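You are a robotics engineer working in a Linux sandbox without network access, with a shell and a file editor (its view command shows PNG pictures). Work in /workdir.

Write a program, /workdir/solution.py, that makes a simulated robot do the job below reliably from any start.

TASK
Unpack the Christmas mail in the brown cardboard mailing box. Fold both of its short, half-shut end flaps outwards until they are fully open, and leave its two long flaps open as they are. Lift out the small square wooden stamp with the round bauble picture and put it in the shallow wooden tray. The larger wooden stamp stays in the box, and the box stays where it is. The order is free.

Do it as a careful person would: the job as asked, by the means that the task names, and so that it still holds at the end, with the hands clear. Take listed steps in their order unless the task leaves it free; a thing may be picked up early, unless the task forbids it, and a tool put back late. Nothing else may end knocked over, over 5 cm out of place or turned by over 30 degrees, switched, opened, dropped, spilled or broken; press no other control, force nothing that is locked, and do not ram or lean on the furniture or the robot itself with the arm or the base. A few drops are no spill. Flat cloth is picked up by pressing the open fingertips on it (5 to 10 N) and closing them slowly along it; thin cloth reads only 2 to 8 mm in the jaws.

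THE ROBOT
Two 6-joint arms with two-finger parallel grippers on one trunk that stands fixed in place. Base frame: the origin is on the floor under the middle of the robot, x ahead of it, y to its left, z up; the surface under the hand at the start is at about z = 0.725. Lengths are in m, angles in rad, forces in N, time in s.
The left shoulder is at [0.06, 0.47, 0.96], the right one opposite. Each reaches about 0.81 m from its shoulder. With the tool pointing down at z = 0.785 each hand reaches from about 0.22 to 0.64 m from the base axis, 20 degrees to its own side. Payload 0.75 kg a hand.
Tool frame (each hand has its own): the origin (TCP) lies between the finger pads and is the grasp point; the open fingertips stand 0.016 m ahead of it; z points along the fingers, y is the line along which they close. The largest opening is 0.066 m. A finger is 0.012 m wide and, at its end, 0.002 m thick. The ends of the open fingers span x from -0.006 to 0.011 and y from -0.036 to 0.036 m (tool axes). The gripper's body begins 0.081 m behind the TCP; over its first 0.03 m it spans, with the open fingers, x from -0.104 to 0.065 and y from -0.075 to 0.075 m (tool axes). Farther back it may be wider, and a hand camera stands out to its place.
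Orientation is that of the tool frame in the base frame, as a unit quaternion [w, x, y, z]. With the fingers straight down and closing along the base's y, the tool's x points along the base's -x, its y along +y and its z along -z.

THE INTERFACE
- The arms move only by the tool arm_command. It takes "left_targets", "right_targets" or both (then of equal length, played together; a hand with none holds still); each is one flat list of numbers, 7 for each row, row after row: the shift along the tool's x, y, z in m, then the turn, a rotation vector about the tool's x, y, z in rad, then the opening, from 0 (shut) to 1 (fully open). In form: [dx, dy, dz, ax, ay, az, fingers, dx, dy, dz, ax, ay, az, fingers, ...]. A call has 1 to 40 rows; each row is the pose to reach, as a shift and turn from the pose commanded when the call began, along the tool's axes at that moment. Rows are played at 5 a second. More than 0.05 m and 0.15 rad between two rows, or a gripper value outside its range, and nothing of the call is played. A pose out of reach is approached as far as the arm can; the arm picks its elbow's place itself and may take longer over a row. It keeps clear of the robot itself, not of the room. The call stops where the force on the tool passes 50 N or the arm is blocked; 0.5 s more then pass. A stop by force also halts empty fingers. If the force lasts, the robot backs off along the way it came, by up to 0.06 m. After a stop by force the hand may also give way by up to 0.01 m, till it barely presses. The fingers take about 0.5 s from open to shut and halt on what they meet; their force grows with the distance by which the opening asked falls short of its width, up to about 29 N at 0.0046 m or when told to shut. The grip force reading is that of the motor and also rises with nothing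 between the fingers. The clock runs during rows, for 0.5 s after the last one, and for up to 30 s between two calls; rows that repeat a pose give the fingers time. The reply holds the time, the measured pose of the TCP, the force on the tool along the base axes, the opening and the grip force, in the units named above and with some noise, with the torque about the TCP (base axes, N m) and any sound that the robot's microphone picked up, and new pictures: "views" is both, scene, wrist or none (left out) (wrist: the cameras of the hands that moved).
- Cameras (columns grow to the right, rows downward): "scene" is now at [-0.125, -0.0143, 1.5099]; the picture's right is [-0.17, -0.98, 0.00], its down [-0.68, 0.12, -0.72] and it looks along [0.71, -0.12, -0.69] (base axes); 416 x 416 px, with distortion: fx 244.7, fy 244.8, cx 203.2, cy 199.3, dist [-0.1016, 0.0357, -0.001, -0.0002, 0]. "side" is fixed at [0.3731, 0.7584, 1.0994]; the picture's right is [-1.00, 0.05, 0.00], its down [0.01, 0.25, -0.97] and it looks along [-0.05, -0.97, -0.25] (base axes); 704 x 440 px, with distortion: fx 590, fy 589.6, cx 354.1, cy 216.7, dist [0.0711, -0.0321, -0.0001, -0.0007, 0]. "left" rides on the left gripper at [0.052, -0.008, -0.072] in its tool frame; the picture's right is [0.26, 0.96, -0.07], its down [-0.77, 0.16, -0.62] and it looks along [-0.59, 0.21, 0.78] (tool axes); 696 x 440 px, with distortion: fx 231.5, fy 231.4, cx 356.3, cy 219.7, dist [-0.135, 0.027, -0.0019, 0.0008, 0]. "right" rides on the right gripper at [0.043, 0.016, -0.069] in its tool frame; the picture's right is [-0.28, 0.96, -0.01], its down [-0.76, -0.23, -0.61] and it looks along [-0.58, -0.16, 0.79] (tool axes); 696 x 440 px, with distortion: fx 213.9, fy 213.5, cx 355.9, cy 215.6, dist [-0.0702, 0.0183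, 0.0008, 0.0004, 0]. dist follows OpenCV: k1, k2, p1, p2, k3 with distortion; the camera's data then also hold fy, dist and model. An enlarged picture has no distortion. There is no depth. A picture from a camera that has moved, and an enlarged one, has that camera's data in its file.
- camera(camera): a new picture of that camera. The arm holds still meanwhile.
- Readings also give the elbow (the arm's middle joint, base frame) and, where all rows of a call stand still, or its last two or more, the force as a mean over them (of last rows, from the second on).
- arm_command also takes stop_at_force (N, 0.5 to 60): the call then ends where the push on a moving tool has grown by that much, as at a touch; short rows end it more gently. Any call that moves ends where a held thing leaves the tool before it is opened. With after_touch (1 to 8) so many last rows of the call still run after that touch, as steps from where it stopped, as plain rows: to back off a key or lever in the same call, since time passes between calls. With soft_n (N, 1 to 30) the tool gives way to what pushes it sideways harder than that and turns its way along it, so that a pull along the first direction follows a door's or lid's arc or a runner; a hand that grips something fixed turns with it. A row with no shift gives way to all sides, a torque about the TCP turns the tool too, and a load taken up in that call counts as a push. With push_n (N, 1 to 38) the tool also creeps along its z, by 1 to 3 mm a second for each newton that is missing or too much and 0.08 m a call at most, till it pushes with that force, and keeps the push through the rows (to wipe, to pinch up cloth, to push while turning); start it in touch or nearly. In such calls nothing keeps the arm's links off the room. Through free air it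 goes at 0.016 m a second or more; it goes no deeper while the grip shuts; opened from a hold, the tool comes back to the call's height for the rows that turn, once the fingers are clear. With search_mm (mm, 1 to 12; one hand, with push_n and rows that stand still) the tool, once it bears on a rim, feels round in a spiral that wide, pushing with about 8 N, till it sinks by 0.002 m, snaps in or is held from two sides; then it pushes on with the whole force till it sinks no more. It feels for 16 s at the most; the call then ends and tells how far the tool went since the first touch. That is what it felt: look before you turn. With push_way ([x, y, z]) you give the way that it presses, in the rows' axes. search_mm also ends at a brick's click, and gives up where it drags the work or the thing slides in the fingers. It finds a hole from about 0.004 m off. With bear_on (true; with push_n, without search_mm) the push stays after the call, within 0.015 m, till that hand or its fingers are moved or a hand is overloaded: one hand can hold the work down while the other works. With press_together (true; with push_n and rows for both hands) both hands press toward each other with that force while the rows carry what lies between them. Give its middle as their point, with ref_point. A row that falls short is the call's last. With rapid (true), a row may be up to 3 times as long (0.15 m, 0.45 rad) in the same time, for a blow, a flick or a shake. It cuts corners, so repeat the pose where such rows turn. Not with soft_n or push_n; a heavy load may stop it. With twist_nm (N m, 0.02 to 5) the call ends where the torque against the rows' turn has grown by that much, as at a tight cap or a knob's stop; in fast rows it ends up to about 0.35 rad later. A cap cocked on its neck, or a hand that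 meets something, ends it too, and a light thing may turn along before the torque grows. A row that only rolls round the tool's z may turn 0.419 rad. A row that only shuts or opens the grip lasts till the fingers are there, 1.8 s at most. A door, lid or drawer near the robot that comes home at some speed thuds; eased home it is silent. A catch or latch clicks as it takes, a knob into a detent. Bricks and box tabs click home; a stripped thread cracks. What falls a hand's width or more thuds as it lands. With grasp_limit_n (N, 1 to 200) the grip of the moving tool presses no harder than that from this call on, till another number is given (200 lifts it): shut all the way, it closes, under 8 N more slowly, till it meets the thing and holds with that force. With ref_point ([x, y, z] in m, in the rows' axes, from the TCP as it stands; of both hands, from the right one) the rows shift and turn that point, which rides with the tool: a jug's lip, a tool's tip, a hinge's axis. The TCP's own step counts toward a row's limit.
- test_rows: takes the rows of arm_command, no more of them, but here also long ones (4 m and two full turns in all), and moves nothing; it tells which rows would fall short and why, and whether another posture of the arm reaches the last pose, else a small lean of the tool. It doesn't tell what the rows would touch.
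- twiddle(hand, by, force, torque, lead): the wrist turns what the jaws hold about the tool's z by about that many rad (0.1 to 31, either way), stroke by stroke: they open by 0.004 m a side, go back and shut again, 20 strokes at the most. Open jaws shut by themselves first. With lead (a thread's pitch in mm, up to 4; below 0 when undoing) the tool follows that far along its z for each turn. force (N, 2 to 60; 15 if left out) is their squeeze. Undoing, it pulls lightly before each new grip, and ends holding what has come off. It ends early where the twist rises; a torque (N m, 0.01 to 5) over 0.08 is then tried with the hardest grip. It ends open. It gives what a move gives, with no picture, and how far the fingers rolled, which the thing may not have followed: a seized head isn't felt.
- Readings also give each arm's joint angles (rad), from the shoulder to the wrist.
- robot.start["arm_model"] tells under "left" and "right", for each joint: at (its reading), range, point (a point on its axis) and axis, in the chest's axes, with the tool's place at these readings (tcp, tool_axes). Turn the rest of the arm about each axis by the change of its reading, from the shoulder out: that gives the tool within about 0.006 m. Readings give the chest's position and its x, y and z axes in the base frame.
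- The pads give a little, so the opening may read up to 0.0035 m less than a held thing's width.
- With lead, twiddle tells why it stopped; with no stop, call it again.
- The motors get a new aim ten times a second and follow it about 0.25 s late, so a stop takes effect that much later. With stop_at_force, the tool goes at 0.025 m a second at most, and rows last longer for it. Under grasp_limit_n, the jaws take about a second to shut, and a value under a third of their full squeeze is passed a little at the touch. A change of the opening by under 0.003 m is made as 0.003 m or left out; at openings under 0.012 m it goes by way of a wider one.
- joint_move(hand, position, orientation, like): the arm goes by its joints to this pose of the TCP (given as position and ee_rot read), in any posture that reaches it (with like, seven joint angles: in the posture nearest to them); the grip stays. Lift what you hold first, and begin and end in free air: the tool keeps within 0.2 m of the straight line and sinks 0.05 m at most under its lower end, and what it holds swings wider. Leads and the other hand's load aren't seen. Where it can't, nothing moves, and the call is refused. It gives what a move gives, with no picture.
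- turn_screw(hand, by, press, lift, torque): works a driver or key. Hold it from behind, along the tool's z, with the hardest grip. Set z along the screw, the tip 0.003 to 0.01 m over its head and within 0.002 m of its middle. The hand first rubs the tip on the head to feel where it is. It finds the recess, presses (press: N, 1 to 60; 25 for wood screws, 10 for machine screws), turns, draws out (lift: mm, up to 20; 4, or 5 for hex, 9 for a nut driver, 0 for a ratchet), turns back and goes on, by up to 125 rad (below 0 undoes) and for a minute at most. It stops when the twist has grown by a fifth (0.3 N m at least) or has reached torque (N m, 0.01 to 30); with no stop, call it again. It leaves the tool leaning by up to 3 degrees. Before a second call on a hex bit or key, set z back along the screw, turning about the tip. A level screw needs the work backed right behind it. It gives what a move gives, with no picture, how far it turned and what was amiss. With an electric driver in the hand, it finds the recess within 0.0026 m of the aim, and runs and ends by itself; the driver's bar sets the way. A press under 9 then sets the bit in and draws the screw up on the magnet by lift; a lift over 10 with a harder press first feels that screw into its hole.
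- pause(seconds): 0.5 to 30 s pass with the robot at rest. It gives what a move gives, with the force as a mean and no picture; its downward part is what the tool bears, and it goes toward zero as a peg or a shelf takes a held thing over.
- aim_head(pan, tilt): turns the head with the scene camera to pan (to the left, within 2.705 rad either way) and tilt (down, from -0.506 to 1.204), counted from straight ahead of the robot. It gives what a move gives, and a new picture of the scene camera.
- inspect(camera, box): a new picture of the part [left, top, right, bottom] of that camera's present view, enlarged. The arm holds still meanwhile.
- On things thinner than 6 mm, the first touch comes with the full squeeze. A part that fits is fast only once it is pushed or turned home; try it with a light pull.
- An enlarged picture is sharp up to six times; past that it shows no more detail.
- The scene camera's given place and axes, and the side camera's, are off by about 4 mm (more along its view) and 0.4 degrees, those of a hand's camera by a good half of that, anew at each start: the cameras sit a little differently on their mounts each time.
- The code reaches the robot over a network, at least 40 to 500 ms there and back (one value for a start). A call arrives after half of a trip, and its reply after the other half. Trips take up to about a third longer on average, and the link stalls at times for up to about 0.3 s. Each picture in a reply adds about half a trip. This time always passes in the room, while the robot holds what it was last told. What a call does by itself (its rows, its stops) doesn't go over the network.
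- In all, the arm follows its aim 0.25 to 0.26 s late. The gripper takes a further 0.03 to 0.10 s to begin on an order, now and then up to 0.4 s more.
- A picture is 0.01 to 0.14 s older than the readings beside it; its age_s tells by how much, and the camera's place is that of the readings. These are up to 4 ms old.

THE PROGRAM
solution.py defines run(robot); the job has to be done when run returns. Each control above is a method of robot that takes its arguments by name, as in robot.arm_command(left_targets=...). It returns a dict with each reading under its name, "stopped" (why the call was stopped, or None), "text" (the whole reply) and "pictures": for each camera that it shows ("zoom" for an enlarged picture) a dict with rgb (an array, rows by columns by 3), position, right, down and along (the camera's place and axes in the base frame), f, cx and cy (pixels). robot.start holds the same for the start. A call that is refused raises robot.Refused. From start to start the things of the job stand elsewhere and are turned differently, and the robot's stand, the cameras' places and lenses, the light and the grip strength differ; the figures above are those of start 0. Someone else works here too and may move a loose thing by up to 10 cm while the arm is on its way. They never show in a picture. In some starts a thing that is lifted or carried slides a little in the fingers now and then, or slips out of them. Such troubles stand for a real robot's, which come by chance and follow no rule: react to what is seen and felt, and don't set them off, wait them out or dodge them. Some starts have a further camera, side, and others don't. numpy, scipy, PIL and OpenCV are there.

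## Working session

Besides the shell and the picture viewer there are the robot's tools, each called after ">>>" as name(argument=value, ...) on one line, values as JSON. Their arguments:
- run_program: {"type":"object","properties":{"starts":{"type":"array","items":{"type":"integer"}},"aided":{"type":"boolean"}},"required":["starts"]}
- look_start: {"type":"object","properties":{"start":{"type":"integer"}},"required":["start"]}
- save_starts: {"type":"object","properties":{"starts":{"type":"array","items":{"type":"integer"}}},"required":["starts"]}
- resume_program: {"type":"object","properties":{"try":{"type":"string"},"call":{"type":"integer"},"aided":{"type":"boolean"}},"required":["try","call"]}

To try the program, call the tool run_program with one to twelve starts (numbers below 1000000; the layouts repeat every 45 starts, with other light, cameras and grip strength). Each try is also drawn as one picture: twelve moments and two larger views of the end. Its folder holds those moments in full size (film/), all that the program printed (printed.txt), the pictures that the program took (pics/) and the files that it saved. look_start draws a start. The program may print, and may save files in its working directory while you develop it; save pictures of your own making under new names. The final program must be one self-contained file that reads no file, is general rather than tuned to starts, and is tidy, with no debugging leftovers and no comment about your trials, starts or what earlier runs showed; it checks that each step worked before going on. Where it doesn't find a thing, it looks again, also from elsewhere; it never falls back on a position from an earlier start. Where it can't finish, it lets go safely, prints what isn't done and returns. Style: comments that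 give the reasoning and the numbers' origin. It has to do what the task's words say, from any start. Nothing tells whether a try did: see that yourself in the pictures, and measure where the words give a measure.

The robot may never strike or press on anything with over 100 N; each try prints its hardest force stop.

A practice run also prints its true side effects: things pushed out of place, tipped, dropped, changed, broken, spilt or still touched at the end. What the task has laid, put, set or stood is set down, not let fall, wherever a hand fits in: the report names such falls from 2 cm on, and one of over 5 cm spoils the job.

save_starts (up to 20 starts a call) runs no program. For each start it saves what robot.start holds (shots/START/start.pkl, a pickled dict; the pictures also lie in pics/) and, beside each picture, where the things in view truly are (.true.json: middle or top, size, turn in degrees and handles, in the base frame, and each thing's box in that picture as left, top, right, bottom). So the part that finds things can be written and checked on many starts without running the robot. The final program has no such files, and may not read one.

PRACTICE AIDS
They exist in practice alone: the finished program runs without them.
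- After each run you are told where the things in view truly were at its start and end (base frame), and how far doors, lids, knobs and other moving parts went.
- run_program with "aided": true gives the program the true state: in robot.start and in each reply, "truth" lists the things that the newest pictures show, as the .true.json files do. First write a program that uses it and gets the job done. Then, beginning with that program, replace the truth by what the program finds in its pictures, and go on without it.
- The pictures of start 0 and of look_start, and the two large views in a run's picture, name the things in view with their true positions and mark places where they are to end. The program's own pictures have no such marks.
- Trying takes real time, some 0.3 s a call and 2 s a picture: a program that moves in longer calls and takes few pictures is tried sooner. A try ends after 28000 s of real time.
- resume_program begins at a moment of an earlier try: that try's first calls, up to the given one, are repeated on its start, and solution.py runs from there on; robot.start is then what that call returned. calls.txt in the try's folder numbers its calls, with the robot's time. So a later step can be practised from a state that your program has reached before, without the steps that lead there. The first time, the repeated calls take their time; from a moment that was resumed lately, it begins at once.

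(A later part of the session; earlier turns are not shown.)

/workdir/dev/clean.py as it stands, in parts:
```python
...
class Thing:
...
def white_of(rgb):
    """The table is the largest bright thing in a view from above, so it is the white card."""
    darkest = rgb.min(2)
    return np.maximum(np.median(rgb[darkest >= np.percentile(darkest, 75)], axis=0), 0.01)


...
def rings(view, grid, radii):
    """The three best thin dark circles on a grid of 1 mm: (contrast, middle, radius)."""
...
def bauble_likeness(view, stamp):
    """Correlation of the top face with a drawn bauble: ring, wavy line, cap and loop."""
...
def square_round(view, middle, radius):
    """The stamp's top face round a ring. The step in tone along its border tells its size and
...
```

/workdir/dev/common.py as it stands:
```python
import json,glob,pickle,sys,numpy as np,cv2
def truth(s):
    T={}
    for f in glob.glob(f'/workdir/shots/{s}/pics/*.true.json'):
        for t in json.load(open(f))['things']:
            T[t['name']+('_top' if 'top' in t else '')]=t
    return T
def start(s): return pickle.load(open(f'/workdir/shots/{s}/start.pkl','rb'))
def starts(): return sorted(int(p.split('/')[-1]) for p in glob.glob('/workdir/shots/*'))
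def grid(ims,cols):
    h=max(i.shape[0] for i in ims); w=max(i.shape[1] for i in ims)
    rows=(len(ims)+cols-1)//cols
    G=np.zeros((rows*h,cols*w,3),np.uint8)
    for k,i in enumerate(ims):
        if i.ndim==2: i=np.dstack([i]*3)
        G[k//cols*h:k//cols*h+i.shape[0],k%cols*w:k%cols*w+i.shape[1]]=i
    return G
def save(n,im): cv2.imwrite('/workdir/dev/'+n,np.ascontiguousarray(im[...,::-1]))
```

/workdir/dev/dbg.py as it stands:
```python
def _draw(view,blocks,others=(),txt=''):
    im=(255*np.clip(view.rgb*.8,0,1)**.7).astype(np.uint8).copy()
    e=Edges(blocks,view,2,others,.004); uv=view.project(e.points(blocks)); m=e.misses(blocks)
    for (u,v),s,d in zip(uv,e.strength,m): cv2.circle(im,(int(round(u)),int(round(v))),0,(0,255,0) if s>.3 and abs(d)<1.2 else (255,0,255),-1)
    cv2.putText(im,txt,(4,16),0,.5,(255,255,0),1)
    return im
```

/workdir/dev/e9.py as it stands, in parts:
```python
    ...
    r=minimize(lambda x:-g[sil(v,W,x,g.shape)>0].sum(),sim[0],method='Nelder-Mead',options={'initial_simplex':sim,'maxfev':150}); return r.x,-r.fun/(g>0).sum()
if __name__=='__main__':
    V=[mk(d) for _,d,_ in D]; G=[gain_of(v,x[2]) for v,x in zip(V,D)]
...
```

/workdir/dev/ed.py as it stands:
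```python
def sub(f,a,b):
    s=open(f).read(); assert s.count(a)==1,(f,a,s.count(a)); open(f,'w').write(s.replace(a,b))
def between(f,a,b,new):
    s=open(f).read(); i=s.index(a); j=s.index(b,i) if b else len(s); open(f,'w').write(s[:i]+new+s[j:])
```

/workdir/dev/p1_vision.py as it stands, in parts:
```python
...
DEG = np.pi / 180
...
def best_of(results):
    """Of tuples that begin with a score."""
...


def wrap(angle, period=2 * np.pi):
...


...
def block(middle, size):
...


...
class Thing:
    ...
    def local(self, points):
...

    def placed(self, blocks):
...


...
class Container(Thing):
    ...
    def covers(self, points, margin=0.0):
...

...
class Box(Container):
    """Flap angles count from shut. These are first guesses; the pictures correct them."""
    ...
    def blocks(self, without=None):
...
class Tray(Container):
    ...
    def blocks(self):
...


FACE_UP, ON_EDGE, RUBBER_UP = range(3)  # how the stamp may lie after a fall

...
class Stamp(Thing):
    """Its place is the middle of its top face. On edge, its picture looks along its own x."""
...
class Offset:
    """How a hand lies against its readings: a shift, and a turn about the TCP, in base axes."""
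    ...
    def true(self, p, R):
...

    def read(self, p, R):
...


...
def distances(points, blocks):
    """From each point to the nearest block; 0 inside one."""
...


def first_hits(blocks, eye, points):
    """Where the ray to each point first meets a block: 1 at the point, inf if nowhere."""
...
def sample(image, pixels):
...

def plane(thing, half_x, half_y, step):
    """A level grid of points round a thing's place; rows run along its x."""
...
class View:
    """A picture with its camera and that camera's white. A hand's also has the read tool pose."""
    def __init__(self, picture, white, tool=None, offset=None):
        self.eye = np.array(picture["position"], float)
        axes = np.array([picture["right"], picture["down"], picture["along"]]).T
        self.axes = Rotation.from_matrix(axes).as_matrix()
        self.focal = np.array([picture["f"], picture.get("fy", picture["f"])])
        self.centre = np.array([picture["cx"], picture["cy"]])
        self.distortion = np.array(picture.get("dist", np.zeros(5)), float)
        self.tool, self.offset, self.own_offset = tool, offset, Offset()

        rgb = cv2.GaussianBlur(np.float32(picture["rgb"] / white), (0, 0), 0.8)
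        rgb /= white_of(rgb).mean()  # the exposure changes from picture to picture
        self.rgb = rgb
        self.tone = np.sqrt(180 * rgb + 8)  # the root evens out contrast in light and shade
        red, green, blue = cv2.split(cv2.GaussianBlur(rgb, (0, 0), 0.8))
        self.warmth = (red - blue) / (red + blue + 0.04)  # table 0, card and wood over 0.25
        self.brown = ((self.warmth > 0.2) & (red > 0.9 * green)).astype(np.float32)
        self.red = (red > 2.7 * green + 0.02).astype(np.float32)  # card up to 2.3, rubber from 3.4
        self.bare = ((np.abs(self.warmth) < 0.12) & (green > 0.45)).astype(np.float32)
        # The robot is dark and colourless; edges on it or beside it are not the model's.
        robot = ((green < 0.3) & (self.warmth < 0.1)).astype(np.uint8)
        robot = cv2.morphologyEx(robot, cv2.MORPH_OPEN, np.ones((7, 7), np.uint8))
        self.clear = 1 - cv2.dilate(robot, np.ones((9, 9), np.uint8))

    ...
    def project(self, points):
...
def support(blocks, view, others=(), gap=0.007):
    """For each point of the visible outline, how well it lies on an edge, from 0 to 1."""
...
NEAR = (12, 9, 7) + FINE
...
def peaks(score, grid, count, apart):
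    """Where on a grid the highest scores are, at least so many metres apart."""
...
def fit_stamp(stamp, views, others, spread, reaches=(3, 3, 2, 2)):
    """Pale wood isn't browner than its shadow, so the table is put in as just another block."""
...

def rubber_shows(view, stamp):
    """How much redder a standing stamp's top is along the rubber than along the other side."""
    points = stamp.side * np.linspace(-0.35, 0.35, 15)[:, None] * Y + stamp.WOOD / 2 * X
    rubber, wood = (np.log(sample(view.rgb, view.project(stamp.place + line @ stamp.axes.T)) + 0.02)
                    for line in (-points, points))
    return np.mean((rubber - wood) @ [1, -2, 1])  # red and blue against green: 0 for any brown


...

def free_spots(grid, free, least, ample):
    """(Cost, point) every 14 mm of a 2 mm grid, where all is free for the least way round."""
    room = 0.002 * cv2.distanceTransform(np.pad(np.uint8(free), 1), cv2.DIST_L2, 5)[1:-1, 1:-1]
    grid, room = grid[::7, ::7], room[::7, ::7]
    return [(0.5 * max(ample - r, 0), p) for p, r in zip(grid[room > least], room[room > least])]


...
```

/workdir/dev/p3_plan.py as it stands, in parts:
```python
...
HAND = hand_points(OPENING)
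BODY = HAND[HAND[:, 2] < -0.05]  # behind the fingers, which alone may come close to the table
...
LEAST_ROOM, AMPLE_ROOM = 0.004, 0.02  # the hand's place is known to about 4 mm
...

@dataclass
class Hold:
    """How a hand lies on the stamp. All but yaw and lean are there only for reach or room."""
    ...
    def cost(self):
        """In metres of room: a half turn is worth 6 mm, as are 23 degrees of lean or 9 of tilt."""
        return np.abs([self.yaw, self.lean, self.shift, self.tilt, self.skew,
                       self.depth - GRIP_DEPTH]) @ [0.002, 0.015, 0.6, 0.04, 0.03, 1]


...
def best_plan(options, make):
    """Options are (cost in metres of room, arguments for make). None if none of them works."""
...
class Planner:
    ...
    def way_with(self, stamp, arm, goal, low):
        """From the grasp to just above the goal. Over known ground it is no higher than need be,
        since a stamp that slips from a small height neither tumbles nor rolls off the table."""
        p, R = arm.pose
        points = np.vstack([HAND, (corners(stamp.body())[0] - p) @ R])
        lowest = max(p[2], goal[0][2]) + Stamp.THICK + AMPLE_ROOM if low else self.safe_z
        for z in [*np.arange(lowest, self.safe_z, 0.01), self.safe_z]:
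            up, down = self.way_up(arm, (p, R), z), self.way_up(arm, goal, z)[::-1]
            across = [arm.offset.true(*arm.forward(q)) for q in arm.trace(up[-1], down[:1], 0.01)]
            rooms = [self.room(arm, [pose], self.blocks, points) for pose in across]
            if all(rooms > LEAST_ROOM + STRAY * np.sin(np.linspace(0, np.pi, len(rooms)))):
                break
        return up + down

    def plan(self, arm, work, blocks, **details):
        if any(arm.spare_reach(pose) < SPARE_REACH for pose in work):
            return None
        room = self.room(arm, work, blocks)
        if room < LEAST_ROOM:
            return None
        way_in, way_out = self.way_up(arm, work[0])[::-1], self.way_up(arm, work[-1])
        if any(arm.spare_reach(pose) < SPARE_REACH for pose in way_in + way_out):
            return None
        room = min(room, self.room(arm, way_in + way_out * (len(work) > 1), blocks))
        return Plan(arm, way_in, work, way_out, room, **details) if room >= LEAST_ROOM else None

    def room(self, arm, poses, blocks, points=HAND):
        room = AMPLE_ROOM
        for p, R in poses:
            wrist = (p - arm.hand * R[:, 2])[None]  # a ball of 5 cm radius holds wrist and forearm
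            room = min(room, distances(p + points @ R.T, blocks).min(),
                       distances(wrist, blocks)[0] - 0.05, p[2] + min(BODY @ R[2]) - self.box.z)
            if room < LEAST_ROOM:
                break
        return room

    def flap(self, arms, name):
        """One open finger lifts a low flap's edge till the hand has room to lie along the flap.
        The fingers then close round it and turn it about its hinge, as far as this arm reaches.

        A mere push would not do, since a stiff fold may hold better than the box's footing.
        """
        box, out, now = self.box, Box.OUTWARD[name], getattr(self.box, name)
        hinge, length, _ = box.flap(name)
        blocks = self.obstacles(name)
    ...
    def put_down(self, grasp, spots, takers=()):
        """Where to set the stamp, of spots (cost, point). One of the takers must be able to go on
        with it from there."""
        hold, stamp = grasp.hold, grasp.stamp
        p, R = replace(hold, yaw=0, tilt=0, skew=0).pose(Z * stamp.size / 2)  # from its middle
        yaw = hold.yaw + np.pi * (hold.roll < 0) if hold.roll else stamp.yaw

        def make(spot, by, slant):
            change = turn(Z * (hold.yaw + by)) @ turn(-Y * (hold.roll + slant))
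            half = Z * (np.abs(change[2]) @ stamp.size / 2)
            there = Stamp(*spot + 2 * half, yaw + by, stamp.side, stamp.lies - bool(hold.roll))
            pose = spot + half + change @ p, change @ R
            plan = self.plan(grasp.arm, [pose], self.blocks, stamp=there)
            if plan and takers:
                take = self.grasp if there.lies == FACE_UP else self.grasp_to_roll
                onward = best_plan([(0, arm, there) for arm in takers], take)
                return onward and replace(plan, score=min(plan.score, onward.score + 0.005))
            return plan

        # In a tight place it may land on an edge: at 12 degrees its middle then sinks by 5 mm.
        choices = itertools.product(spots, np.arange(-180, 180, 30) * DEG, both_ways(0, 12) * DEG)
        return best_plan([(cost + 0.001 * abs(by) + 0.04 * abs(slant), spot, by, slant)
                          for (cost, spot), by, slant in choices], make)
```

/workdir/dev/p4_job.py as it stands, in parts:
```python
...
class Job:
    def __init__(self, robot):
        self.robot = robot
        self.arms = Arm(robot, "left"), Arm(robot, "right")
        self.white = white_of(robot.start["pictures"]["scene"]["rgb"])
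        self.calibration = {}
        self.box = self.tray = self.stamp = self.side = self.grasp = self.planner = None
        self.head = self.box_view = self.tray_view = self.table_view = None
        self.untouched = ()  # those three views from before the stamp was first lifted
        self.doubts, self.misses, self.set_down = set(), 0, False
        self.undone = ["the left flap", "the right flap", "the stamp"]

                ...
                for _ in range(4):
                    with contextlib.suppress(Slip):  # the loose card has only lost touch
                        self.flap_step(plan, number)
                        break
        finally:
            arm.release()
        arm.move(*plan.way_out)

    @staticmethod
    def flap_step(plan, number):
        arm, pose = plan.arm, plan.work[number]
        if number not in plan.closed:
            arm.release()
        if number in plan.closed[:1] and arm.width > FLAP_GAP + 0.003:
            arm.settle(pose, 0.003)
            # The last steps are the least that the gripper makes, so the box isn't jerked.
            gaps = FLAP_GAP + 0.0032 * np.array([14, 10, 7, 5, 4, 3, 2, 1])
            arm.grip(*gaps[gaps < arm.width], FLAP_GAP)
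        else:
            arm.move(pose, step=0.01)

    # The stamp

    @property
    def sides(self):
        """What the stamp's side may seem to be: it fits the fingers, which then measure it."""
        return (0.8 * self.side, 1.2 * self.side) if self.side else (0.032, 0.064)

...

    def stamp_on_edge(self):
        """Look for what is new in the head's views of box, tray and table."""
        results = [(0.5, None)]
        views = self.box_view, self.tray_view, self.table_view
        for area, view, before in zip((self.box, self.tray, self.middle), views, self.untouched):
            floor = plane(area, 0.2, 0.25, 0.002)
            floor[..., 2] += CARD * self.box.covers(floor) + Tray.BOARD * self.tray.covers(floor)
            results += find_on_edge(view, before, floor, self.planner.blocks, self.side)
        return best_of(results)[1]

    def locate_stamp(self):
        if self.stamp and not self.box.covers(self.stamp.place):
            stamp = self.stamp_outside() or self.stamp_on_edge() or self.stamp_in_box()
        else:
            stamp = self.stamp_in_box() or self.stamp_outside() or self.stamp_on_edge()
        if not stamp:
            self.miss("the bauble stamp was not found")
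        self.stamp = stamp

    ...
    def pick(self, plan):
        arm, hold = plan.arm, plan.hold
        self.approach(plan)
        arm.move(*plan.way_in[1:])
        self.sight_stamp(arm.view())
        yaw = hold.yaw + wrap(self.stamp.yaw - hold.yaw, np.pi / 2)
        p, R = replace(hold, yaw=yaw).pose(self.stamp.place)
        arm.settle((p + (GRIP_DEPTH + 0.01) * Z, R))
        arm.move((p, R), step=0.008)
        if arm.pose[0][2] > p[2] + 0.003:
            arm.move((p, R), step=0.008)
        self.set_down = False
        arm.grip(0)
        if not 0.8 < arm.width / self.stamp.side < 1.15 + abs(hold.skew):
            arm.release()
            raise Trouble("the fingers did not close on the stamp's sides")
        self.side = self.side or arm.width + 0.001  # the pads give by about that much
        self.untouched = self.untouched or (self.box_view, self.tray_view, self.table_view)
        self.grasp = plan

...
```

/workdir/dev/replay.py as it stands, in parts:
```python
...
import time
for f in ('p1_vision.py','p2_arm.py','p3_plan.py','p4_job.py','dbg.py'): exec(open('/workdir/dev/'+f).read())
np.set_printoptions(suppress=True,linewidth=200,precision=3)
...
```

```bash
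cd /workdir/dev; cat > h4.py <<'EOF'
from common import *
for f in ('p1_vision.py','p2_arm.py','p3_plan.py'): exec(open(f).read())
np.set_printoptions(suppress=True,linewidth=200,precision=3)
s,L=pickle.load(open('../runs/027_start301/rec.pkl','rb'))
def pose(i,side,off):
    r=L[i-1][2]; w,*x=r[side+'_ee_rot']; return off.true(np.array(r[side+'_position']),Rotation.from_quat([*x,w]).as_matrix())
for side,off,box,idx in (('right',Offset(-.002,.002,.003,-.3*DEG,2.7*DEG,0),Box(.461,.078,.697,2*DEG,.301,.114,.067,131*DEG,120*DEG,116*DEG,98*DEG),(127,128,129,130)),('left',Offset(-.004,.008,.005,2.1*DEG,-4.7*DEG,1.1*DEG),Box(.481,.086,.697,4.7*DEG,.301,.114,.067,131*DEG,120*DEG,145*DEG,98*DEG),(153,154))):
    for i in idx:
        p,R=pose(i,side,off); d=distances(p+HAND@R.T,box.blocks()); k=d.argmin()
        print(side,i,p,'x',R[:,0],'z',R[:,2],'room %.4f'%d[k],HAND[k],box.local(p+R@HAND[k]))
    h,l,_=box.flap('front'); print('edge',h+l*(Z*np.sin(box.front)+X*np.cos(box.front)))
print([t for t in L[127][2]['truth'] if 'front flap' in t['name'] or t['name']=='mailing box'])
EOF
python3 h4.py; grep "calibrate\|< measure_height\|< look" ../runs/027_start301/log.txt | cut -c1-220
```

```text
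right 127 [0.323 0.077 0.76 ] x [-0.472 -0.822 -0.319] z [ 0.148  0.283 -0.948] room 0.0015 [-0.025 -0.061 -0.045] [-0.081 -0.02   0.112]
right 128 [0.319 0.078 0.74 ] x [-0.47  -0.824 -0.315] z [ 0.137  0.285 -0.949] room 0.0000 [-0.014 -0.076 -0.072] [-0.08  -0.044  0.114]
right 129 [0.32  0.08  0.734] x [-0.467 -0.824 -0.321] z [ 0.138  0.29  -0.947] room 0.0000 [-0.02  -0.076 -0.072] [-0.077 -0.037  0.11 ]
right 130 [0.32  0.08  0.726] x [-0.475 -0.82  -0.319] z [ 0.141  0.288 -0.947] room 0.0000 [-0.02  -0.076 -0.084] [-0.079 -0.041  0.113]
edge [-0.079  0.     0.115]
left 153 [ 0.317 -0.018  0.766] x [-0.041 -0.68   0.732] z [ 0.03  -0.733 -0.68 ] room 0.0071 [-0.025 -0.061 -0.061] [-0.107 -0.034  0.095]
left 154 [ 0.316 -0.021  0.748] x [-0.048 -0.68   0.732] z [ 0.032 -0.734 -0.679] room 0.0000 [-0.02  -0.076 -0.078] [-0.094 -0.029  0.093]
edge [-0.099  0.     0.098]
[{'name': 'mailing box front flap', 'centre': [0.4, 0.068, 0.785], 'handles': [[0.39, 0.068, 0.806]], 'moves': 'turns', 'axis': [0.03, -1.0, 0.0], 'pivot': [0.412, 0.069, 0.76], 'now': 116.4, 'shut_open': [0.0, 116.0]}, {'name': 'mailing box', 'centre': [0.468, 0.07, 0.727], 'size': [0.303, 0.115, 0.066], 'yaw': -88.0, 'tilt': 0, 'foot_top_z': [0.694, 0.76]}]
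 15     < measure_height None box(0.462 0.076 0.697 y0.7 0.301 0.114 0.067 L31 R33 F116 B98)off(-4 11 2|3.3 -1.5 1.5) TRUE [0.469, 0.068, 0.727] [0.694, 0.76] [0.303, 0.115, 0.066] [-89.0, 0]  36s
 19     < look None off(-4 8 6|3.3 -3.2 1.3) 2s
 42     < look None off(-13 8 -5|3.0 -2.1 0.3) 3s
 57     > calibrate . right
 63     < calibrate None off(-8 6 0|0.2 1.2 -0.1) 16s
 67     < look None off(-6 3 1|-0.1 1.4 0.4) 3s
 92       < look None off(-5 14 1|3.0 -1.5 1.4) 2s
119       < look None off(-2 2 3|-0.3 2.7 0.1) 2s
145       < look None off(-4 8 5|2.1 -4.7 1.1) 2s
```

```bash
cd /workdir/dev; cat > /tmp/e5.py <<'EOF'
from ed import *
f='p3_plan.py'
between(f,'    def room(self','    def flap(self','''    @staticmethod
    def room(arm, poses, blocks, points=HAND):
        room = AMPLE_ROOM
        for p, R in poses:
            wrist = (p - arm.hand * R[:, 2])[None]  # a ball of 5 cm radius holds wrist and forearm
            room = min(room, distances(p + points @ R.T, blocks).min(),
                       distances(wrist, blocks)[0] - 0.05)
            if room < LEAST_ROOM:
                break
        return room

''')
sub(f,'''            return None
        room = self.room(arm, work, blocks)
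''','''            return None
        if any(p[2] + np.min(BODY @ R[2]) < self.box.z + 2 * LEAST_ROOM for p, R in work):
            return None
        room = self.room(arm, work, blocks)
''')
sub(f,'''        return np.abs([self.yaw, self.lean, self.shift, self.tilt, self.skew,
''','''        return np.abs([self.yaw, self.lean + self.roll / 2, self.shift, self.tilt, self.skew,
''')
between(f,'            if plan and takers:','        # In a tight place','''            if not plan or not takers:
                return plan
            take = self.grasp if there.lies == FACE_UP else self.grasp_to_roll
            onward = best_plan([(0, arm, there) for arm in takers], take)
            # The taker looks before it goes down; this hand can't, so its room counts threefold.
            return onward and replace(plan, score=min(AMPLE_ROOM, onward.score + 0.005)
                                      - 3 * (AMPLE_ROOM - plan.score))

''')
EOF
PYTHONPATH=. python3 /tmp/e5.py
cat > h5.py <<'EOF'
from common import *
import time
for f in ('p1_vision.py','p2_arm.py','p3_plan.py','p4_job.py','dbg.py'): exec(open(f).read())
np.set_printoptions(suppress=True,linewidth=200,precision=3)
def unpack(d):
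    gb=cv2.GaussianBlur; n=[0]
    def once(a,*x):
        n[0]+=1; return a if n[0]==1 else gb(a,*x)
    cv2.GaussianBlur=once
    try: return View(dict(position=d['eye'],right=d['axes'][:,0],down=d['axes'][:,1],along=d['axes'][:,2],f=d['focal'][0],fy=d['focal'][1],cx=d['centre'][0],cy=d['centre'][1],dist=d['distortion'],rgb=d['rgb'].astype(np.float32)),1.,d['tool'],Offset(**d['offset']) if d['offset'] else None)
    finally: cv2.GaussianBlur=gb
def cases(pat,name):
    for f in sorted(glob.glob('/workdir/runs/%s/data.pkl'%pat)):
        for d in pickle.load(open(f,'rb')):
            if d['name']!=name: continue
            j=Job.__new__(Job); j.box,j.tray,j.stamp,j.side=Box(**d['box']),Tray(**d['tray']),Stamp(**d['stamp']),d['side']; j.planner=Planner(j.box,j.tray)
            j.V=[unpack(v) for v in d['views']]
            if len(j.V)==6: j.box_view,j.tray_view,j.table_view=j.V[:3]; j.untouched=j.V[3:]
            j.tag='%s@%d'%(f.split('/')[-2][9:],d['call']); j.T=d['T']
            yield j
def crop(v,st,others,txt,size=200):
    P=st.place-Z*.02; u=v.project(P); h=int(.06/np.linalg.norm(P-v.eye)*v.focal[0])
    im=cv2.resize(cv2.getRectSubPix(_draw(v,st.blocks(),others),(2*h,2*h),tuple(map(float,u))),(size,size),interpolation=cv2.INTER_CUBIC)
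    cv2.putText(im,txt,(2,12),0,.42,(0,0,255),1); return im
if __name__=='__main__':
  ims=[]; fo=find_on_edge
  for j in cases(sys.argv[1],'locate_stamp'):
    t=j.T['bauble stamp']; P=np.array(t['centre']); R=[]
    def find_on_edge(view,*a):
        r=fo(view,*a); R.extend((*x,view) for x in r); return r
    t0=time.time(); j.stamp_on_edge(); o='%-9s tilt%3d %.0fs'%(j.tag,t['tilt'],time.time()-t0)
    near=[r for r in R if np.linalg.norm((r[1].place-P)[:2])<.03]; far=[r for r in R if np.linalg.norm((r[1].place-P)[:2])>=.03]
    groups=[near,far]
    if near and 60<t['tilt']<120:
        b=best_of(near); groups.insert(1,[r for r in near if abs(wrap(r[1].yaw-b[1].yaw))>2]); groups.insert(2,[r for r in near if abs(wrap(r[1].yaw-b[1].yaw,np.pi))>.25])
    for g in groups:
        if g:
            b=best_of(g); o+=' | %s %.2f y%3.0f red %.2f'%('far' if g is far else 'near',b[0],b[1].yaw/DEG%360,rubber_shows(b[-1],b[1]))
            if (g is near and 60<t['tilt']<120) or (g is far and b[0]>.45): ims.append(crop(b[-1],b[1],j.planner.blocks,'%s %.2f'%(j.tag,b[0])))
    print(o,flush=True)
  save('v.png',grid(ims[:32],8))
EOF
python3 h5.py '027*'
```

```text
300@110   tilt  0 2s | near 0.72 y 17 red 0.02 | far 0.75 y253 red 0.03
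300@135   tilt 90 3s | near 0.77 y292 red 1.19 | near 0.30 y104 red -0.37 | near 0.62 y309 red 0.87 | far 0.72 y 30 red 0.13
300@168   tilt 90 4s | near 0.72 y360 red 1.62 | near 0.27 y244 red -0.12 | near 0.68 y 56 red 0.35 | far 0.76 y 30 red 0.09
300@201   tilt180 2s | near 0.81 y 25 red 0.44 | far 0.76 y 30 red 0.12
300@226   tilt 90 3s | near 0.73 y 85 red 0.16 | near 0.60 y283 red 0.10 | near 0.60 y283 red 0.10 | far 0.65 y123 red 0.02
300@251   tilt 90 2s | near 0.71 y 85 red 0.14 | near 0.58 y260 red -0.04 | near 0.53 y 70 red 0.09 | far 0.76 y209 red 0.05
300@283   tilt 90 3s | near 0.72 y 85 red 0.15 | near 0.60 y282 red 0.10 | near 0.60 y282 red 0.10 | far 0.62 y255 red 0.02
300@324   tilt  0 2s | near 0.54 y279 red 0.10 | far 0.67 y358 red -0.02
300@347   tilt  0 3s | near 0.64 y 25 red 0.01 | far 0.90 y356 red 0.02
300@359   tilt  0 3s | near 0.69 y 40 red 0.01 | far 0.87 y356 red -0.03
301@114   tilt  0 2s | near 0.76 y200 red 0.03 | far 0.78 y259 red 0.08
301@140   tilt  0 2s | far 0.73 y273 red 0.16
302@107   tilt  0 2s | near 0.62 y170 red -0.00 | far 0.47 y 88 red 0.02
302@129   tilt 90 2s | near 0.90 y337 red 0.37 | near 0.68 y156 red -0.04 | near 0.70 y358 red 0.56 | far 0.40 y312 red 0.14
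302@164   tilt172 2s | near 0.72 y 42 red 0.22 | far 0.34 y 60 red 0.09
302@186   tilt 90 2s | near 0.91 y161 red 0.07 | near 0.66 y339 red -0.16 | near 0.82 y188 red 0.09 | far 0.34 y 45 red 0.11
302@221   tilt  0 2s | near 0.57 y346 red -0.01 | far 0.51 y285 red -0.02
302@250   tilt  0 2s | near 0.63 y212 red 0.13 | far 0.68 y316 red 0.19
```

View /workdir/dev/v.png

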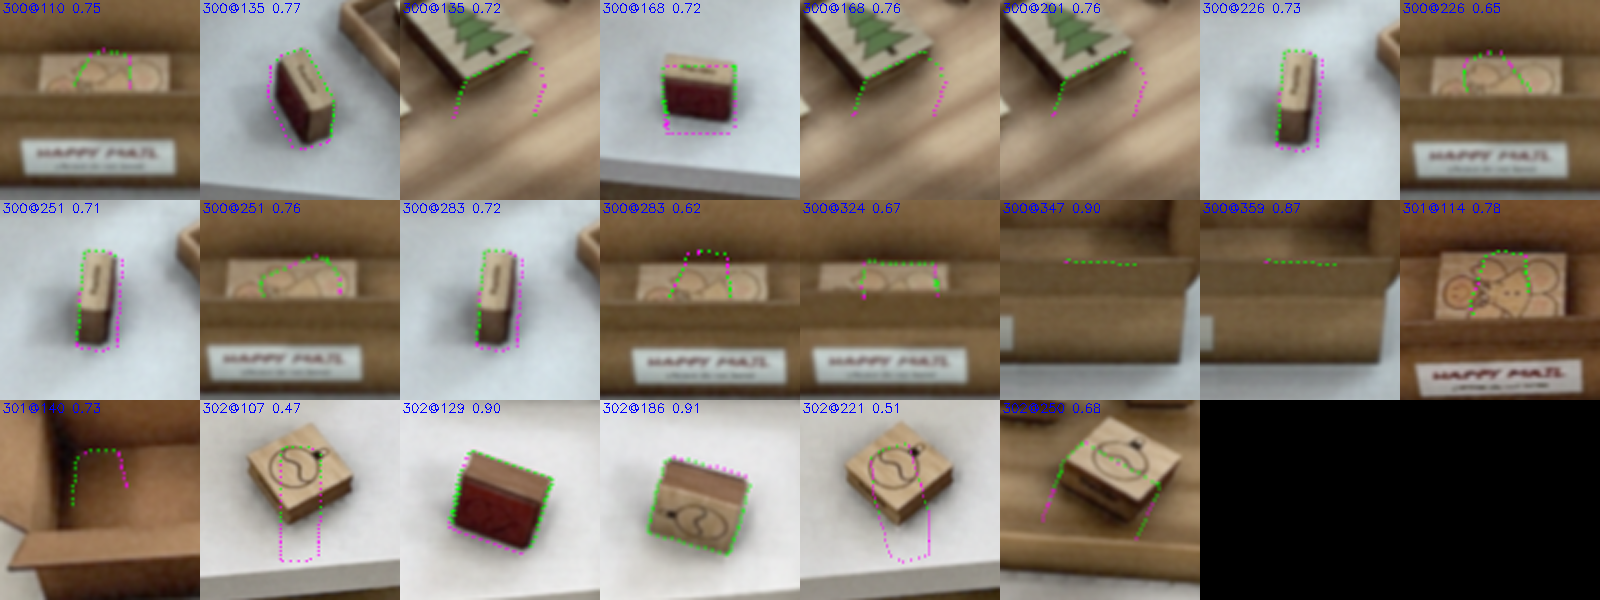

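```bash
cd /workdir/dev; cat > /tmp/e6.py <<'EOF'
from ed import *
f='p1_vision.py'
between(f,'FACE_UP, ON_EDGE, RUBBER_UP =','@dataclass\nclass Offset:','''FACE_UP, ON_EDGE, RUBBER_UP = range(3)  # how the stamp may lie after a fall, in quarter turns


@dataclass
class Stamp(Thing):
    """Its place is the middle of its top face. On edge, its picture looks along its own x."""
    side: float
    lies: int = FACE_UP
    thick: float = 0.023  # wood and rubber; good to 3 mm, and setting down feels for the rest

    WOOD = 0.78  # its share of the thickness
    RUBBER = 0.92  # the rubber's side over the wood's
    RING = 0.306  # radius of the bauble in the picture over the stamp's side
    RING_SHIFT = 0.08  # it sits off the middle by this share, to leave room for its cap

    @property
    def size(self):
        return np.roll([self.side, self.side, self.thick], self.lies % 2)

    @property
    def yaws(self):
        """The turns at which its body fills the same space."""
        return wrap(self.yaw + np.arange(0, 4, 1 + self.lies % 2) * np.pi / 2)

    def blocks(self):
        """What has clear edges: of a flat stamp the top face, of a standing one wood and rubber."""
        if self.lies == ON_EDGE:
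            wood = self.size * [self.WOOD, 1, 1]
            rubber = self.size * [1 - self.WOOD, self.RUBBER, self.RUBBER]
            return self.placed([block((X * rubber - Z * wood) / 2, wood),
                                block(-(X + Z) * wood / 2, rubber)])
        side = self.side * (self.RUBBER if self.lies == RUBBER_UP else 1)
        return self.placed([block([0, 0, 0], [side, side, 0.0002])])

    def body(self):
        return self.placed([block(-Z * self.size / 2, self.size)])


''')
between(f,'def rubber_shows(','def free_spots(','''def standing_likeness(view, stamp, others):
    """How well the outline and the top face of a stamp on edge lie on the picture's edges."""
    wood, rubber = stamp.blocks()
    top = np.array([[wood[0] + wood[3], wood[1], wood[2], 0.0001 * Z]])
    body = support(stamp.blocks(), view, others, 0.003)
    lid = support(top, view, others, 0.003)
    line = np.linspace(-0.7, 0.7, 15)[:, None] * wood[2] + wood[1]
    back, front = np.log(sample(view.rgb, view.project(stamp.place + [-line, line])) + 0.02)
    return body.sum() * 0.003 / stamp.side, lid.sum() * 0.003 / stamp.side, np.mean((back - front) @ [1, -2, 1])


def find_on_edge(view, before, floor, others, side):
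    """On edge the stamp may show neither face, so it is sought where a grid of 2 mm looks
    otherwise than it did to the head before. Returns (score, stamp) for each guess."""
    grid = floor + Z * side / 2
    now, then = (np.log(sample(each.rgb, each.project(grid)) + 0.05) for each in (view, before))
    change = np.linalg.norm(now - then - np.median(now - then, axis=(0, 1)), axis=2)
    change *= first_hits(others, view.eye, grid.reshape(-1, 3)).reshape(change.shape) > 1
    new = cv2.GaussianBlur(np.clip(change / 0.3 - 0.5, 0, 1), (0, 0), 6)
    results = []
    for at, yaw in itertools.product(peaks(new, grid, 3, side), np.arange(0, 360, 15) * DEG):
        if new[at] > 0.4:
            stamp = Stamp(*floor[at] + Z * side, yaw, side, ON_EDGE)
            fit_stamp(stamp, [view], others, {"x y": 0.01, "thick": 0.001}, NEAR[2:])
            a, b, red = standing_likeness(view, stamp, [*others, block(stamp.place - 0.2 * Z, [2, 2, 0.01])])
            results.append(((a + b) / 6.5 + min(red, 0.1), stamp, a, b, red))
    return results


''')
for f in ('p3_plan.py','p4_job.py'):
    s=open(f).read().replace('Stamp.THICK','Stamp.thick'); open(f,'w').write(s)
between('p4_job.py','    def stamp_on_edge(self):','    def locate_stamp','''    def stamp_on_edge(self):
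        """Look for what is new in the head's views of tray and table; the box hides too much."""
        results, views = [(0.5, None)], (self.tray_view, self.table_view)
        for area, view, before in zip((self.tray, self.middle), views, self.untouched):
            floor = plane(area, 0.2, 0.25, 0.002)
            floor[self.tray.covers(floor)] += Tray.BOARD * Z
            results += find_on_edge(view, before, floor, self.planner.blocks, self.side)
        return best_of(r for r in results if not r[1] or not self.box.covers(r[1].place))[1]

''')
sub('p4_job.py','or (self.box_view, self.tray_view, self.table_view)','or (self.tray_view, self.table_view)')
sub('p4_job.py','# those three views from','# the last two views from')
sub('h5.py',"if len(j.V)==6: j.box_view,j.tray_view,j.table_view=j.V[:3]; j.untouched=j.V[3:]","if len(j.V)>4: j.box_view,j.tray_view,j.table_view=j.V[:3]; j.untouched=j.V[-2:]")
sub('h5.py',"R.extend((*x,view) for x in r)","R.extend((*x,view) for x in r if not j.box.covers(x[1].place))")
sub('h5.py',"""red %.2f'%('far' if g is far else 'near',b[0],b[1].yaw/DEG%360,rubber_shows(b[-1],b[1]))""","""%.1f %.1f %.2f'%('far' if g is far else '',b[0],b[1].yaw/DEG%360,*b[2:5])""")
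EOF
PYTHONPATH=. python3 /tmp/e6.py; python3 h5.py '027*'
```

```text
300@110   tilt  0 2s |  0.76 y  0 3.8 1.2 -0.02 | far 0.65 y  1 2.7 1.9 -0.06
300@135   tilt 90 3s |  0.81 y283 3.1 1.5 0.38 |  0.41 y 43 1.8 0.9 -0.00 |  0.70 y  3 3.1 0.8 0.30 | far 0.68 y 32 2.4 1.8 0.03
300@168   tilt 90 3s |  1.06 y355 4.1 2.1 0.94 |  0.26 y151 3.1 1.4 -0.43 |  0.69 y303 2.9 1.0 0.71 | far 0.65 y 34 2.0 1.8 0.07
300@201   tilt180 3s |  0.90 y 26 3.9 1.3 0.45 | far 0.61 y 29 1.9 1.4 0.12
300@226   tilt 90 2s |  0.98 y 85 3.5 2.3 0.30 |  0.79 y260 3.1 2.0 0.01 |  0.60 y289 2.3 1.0 0.09 | far 0.58 y 33 2.1 1.2 0.06
300@251   tilt 90 2s |  0.99 y 85 3.5 2.3 0.29 |  0.86 y260 3.3 2.1 0.02 |  0.62 y285 2.4 1.0 0.09 | far 0.61 y 32 2.2 1.3 0.08
300@283   tilt 90 2s |  0.98 y 85 3.5 2.3 0.30 |  0.79 y260 3.0 2.0 0.01 |  0.62 y249 2.4 1.3 0.07 | far 0.39 y356 2.2 0.3 0.00
300@324   tilt  0 1s |  0.65 y269 2.2 1.4 0.10 | far 0.62 y 32 2.0 1.4 0.11
300@347   tilt  0 2s |  0.57 y 43 1.9 1.7 0.04 | far 0.67 y 33 2.6 1.4 0.04
300@359   tilt  0 2s |  0.62 y334 1.9 1.5 0.09 | far 0.70 y 33 2.8 1.3 0.07
301@114   tilt  0 2s |  0.96 y  1 4.7 1.5 0.00
301@140   tilt  0 3s | far 0.56 y267 1.4 1.6 0.09
302@107   tilt  0 1s |  0.68 y152 3.1 1.2 0.03
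302@129   tilt 90 2s |  1.09 y336 4.6 1.8 0.11 |  0.77 y155 3.6 1.7 -0.04 |  0.74 y360 3.0 1.1 0.85
302@164   tilt172 1s |  0.72 y 42 2.5 1.5 0.22
302@186   tilt 90 2s |  1.03 y161 4.2 1.8 0.12 |  0.87 y341 5.1 1.7 -0.17 |  0.78 y121 3.2 1.2 0.10
302@221   tilt  0 1s |  0.65 y 14 3.0 1.2 -0.00
302@250   tilt  0 2s |  0.53 y205 1.5 1.2 0.11 | far 0.73 y316 2.1 2.0 0.19
```

```bash
cd /workdir/dev; cat > h6.py <<'EOF'
from h5 import *
ims=[]
for j in cases('027*','locate_stamp'):
    if j.tag not in ('300@135','302@186'): continue
    for area,view,before in zip((j.tray,j.middle),(j.tray_view,j.table_view),j.untouched):
        g=plane(area,.2,.25,.002)+Z*.02
        now,then=(np.log(sample(e.rgb,e.project(g))+.05) for e in (view,before))
        ch=np.linalg.norm(now-then-np.median(now-then,axis=(0,1)),axis=2)
        ims+=[np.uint8(np.clip(np.exp(a*.7)*200,0,255))[::-1,::-1] for a in (then,now)]+[np.uint8(np.clip(ch/.3-.5,0,1)*255)[::-1,::-1]]
s,L=pickle.load(open('../runs/027_start300/rec.pkl','rb'))
for j in cases('027_start300','locate_stamp'):
    if j.tag in ('300@347','300@359'):
        v=View(L[int(j.tag[4:])][2]['pictures']['zoom'],white_of(s['pictures']['scene']['rgb']))
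        pt=j.stamp.place; pt[2]=j.box.z+.029; g=plane(Thing(*pt,0),.12,.12,.001)
        for c,m,r in rings(v,g,np.arange(*j.sides,.0015)*Stamp.RING):
            st=square_round(v,m,r); l0=bauble_likeness(v,st); y0=st.yaw/DEG; fit_stamp(st,[v],j.planner.blocks,{'side':.002}); print(j.tag,'%.3f'%c,m,'%.4f'%(r/Stamp.RING),'y%.0f %.2f -> y%.0f %.4f %.2f'%(y0,l0,st.yaw/DEG,st.side,bauble_likeness(v,st)))
            ims.append(crop(v,st,j.planner.blocks,''))
save('v.png',grid(ims,6))
EOF
python3 h6.py
```

```text
300@347 0.004 [ 0.445 -0.315  0.75 ] 0.0426 y76 0.64 -> y76 0.0413 0.85<string>:296: RuntimeWarning: invalid value encountered in scalar divide
Traceback (most recent call last):
  File "/workdir/dev/h6.py", line 16, in <module>
    st=square_round(v,m,r); l0=bauble_likeness(v,st); y0=st.yaw/DEG; fit_stamp(st,[v],j.planner.blocks,{'side':.002}); print(j.tag,'%.3f'%c,m,'%.4f'%(r/Stamp.RING),'y%.0f %.2f -> y%.0f %.4f %.2f'%(y0,l0,st.yaw/DEG,st.side,bauble_likeness(v,st)))
  File "<string>", line 671, in square_round
  File "<string>", line 672, in <lambda>
  File "<string>", line 647, in bauble_likeness
  File "<string>", line 296, in plane
ValueError: arange: cannot compute length
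```

View /workdir/dev/v.png

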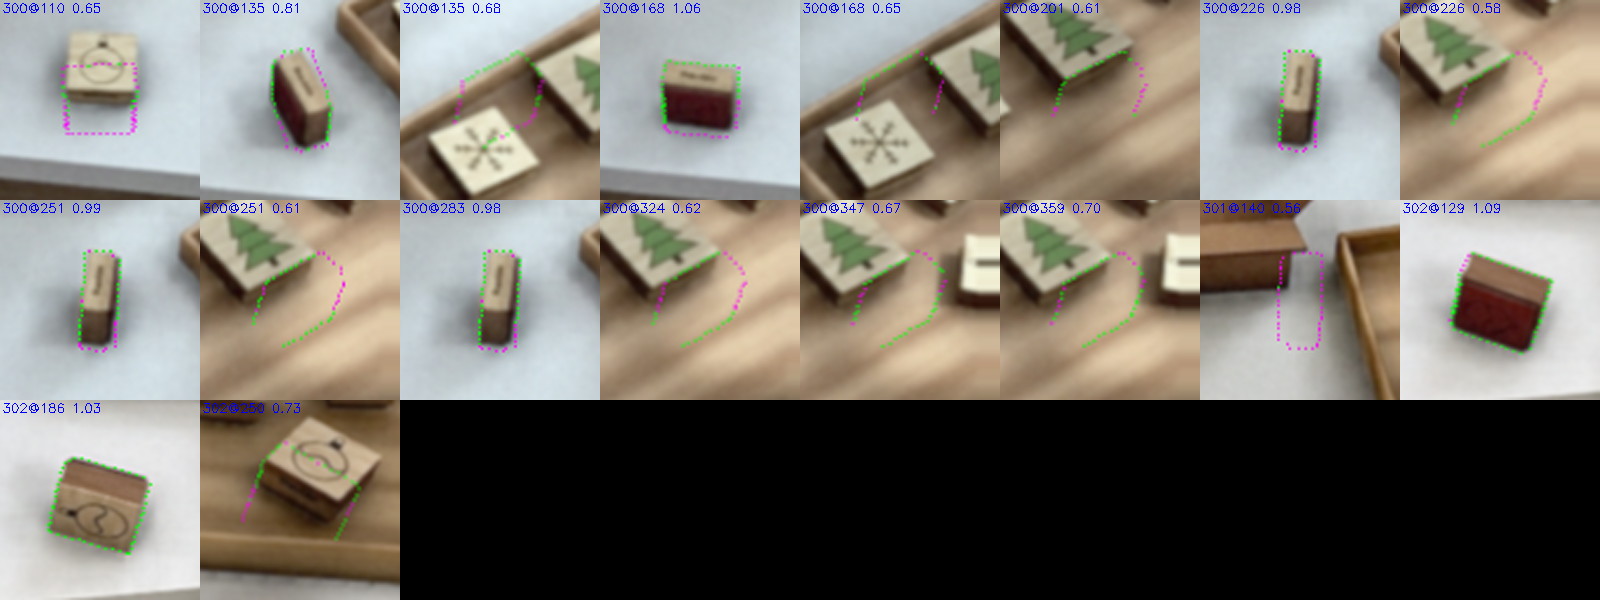

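```bash
cd /workdir/dev; sed -i 's/            st=square_round(v,m,r);/            if not r: continue\n            st=square_round(v,m,r);/' h6.py; python3 h6.py
```

```text
300@347 0.004 [ 0.445 -0.315  0.75 ] 0.0426 y76 0.64 -> y76 0.0413 0.85Traceback (most recent call last):
  File "/workdir/dev/h6.py", line 13, in <module>
    v=View(L[int(j.tag[4:])][2]['pictures']['zoom'],white_of(s['pictures']['scene']['rgb']))
           ~~~~~~~~~~~~~~~~~~~~~~~~~~~~~~~~^^^^^^^^
KeyError: 'zoom'
```

View /workdir/dev/v.png

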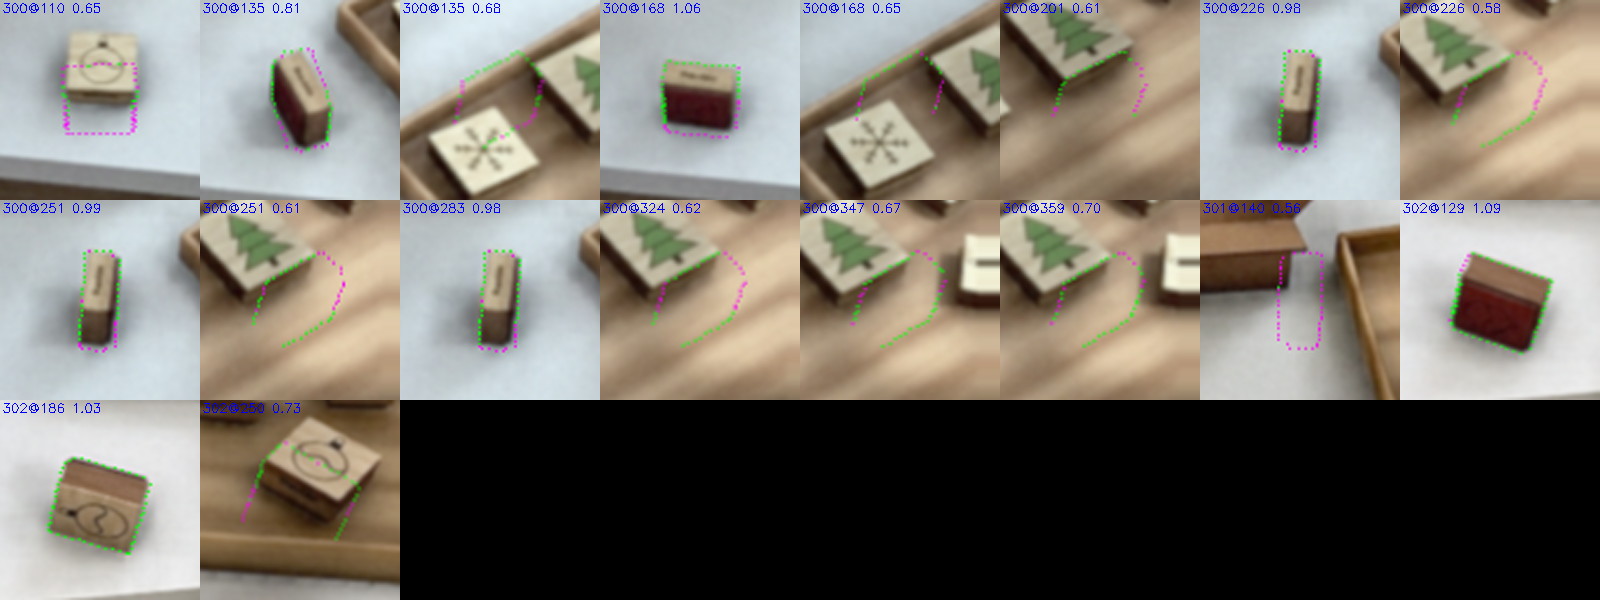

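```bash
cd /workdir/dev; sed -i "s/in ('300@347','300@359')/in ('300@347',)/" h6.py; rm v.png; python3 h6.py
```

```text
300@347 0.004 [ 0.445 -0.315  0.75 ] 0.0426 y76 0.64 -> y76 0.0413 0.85
```

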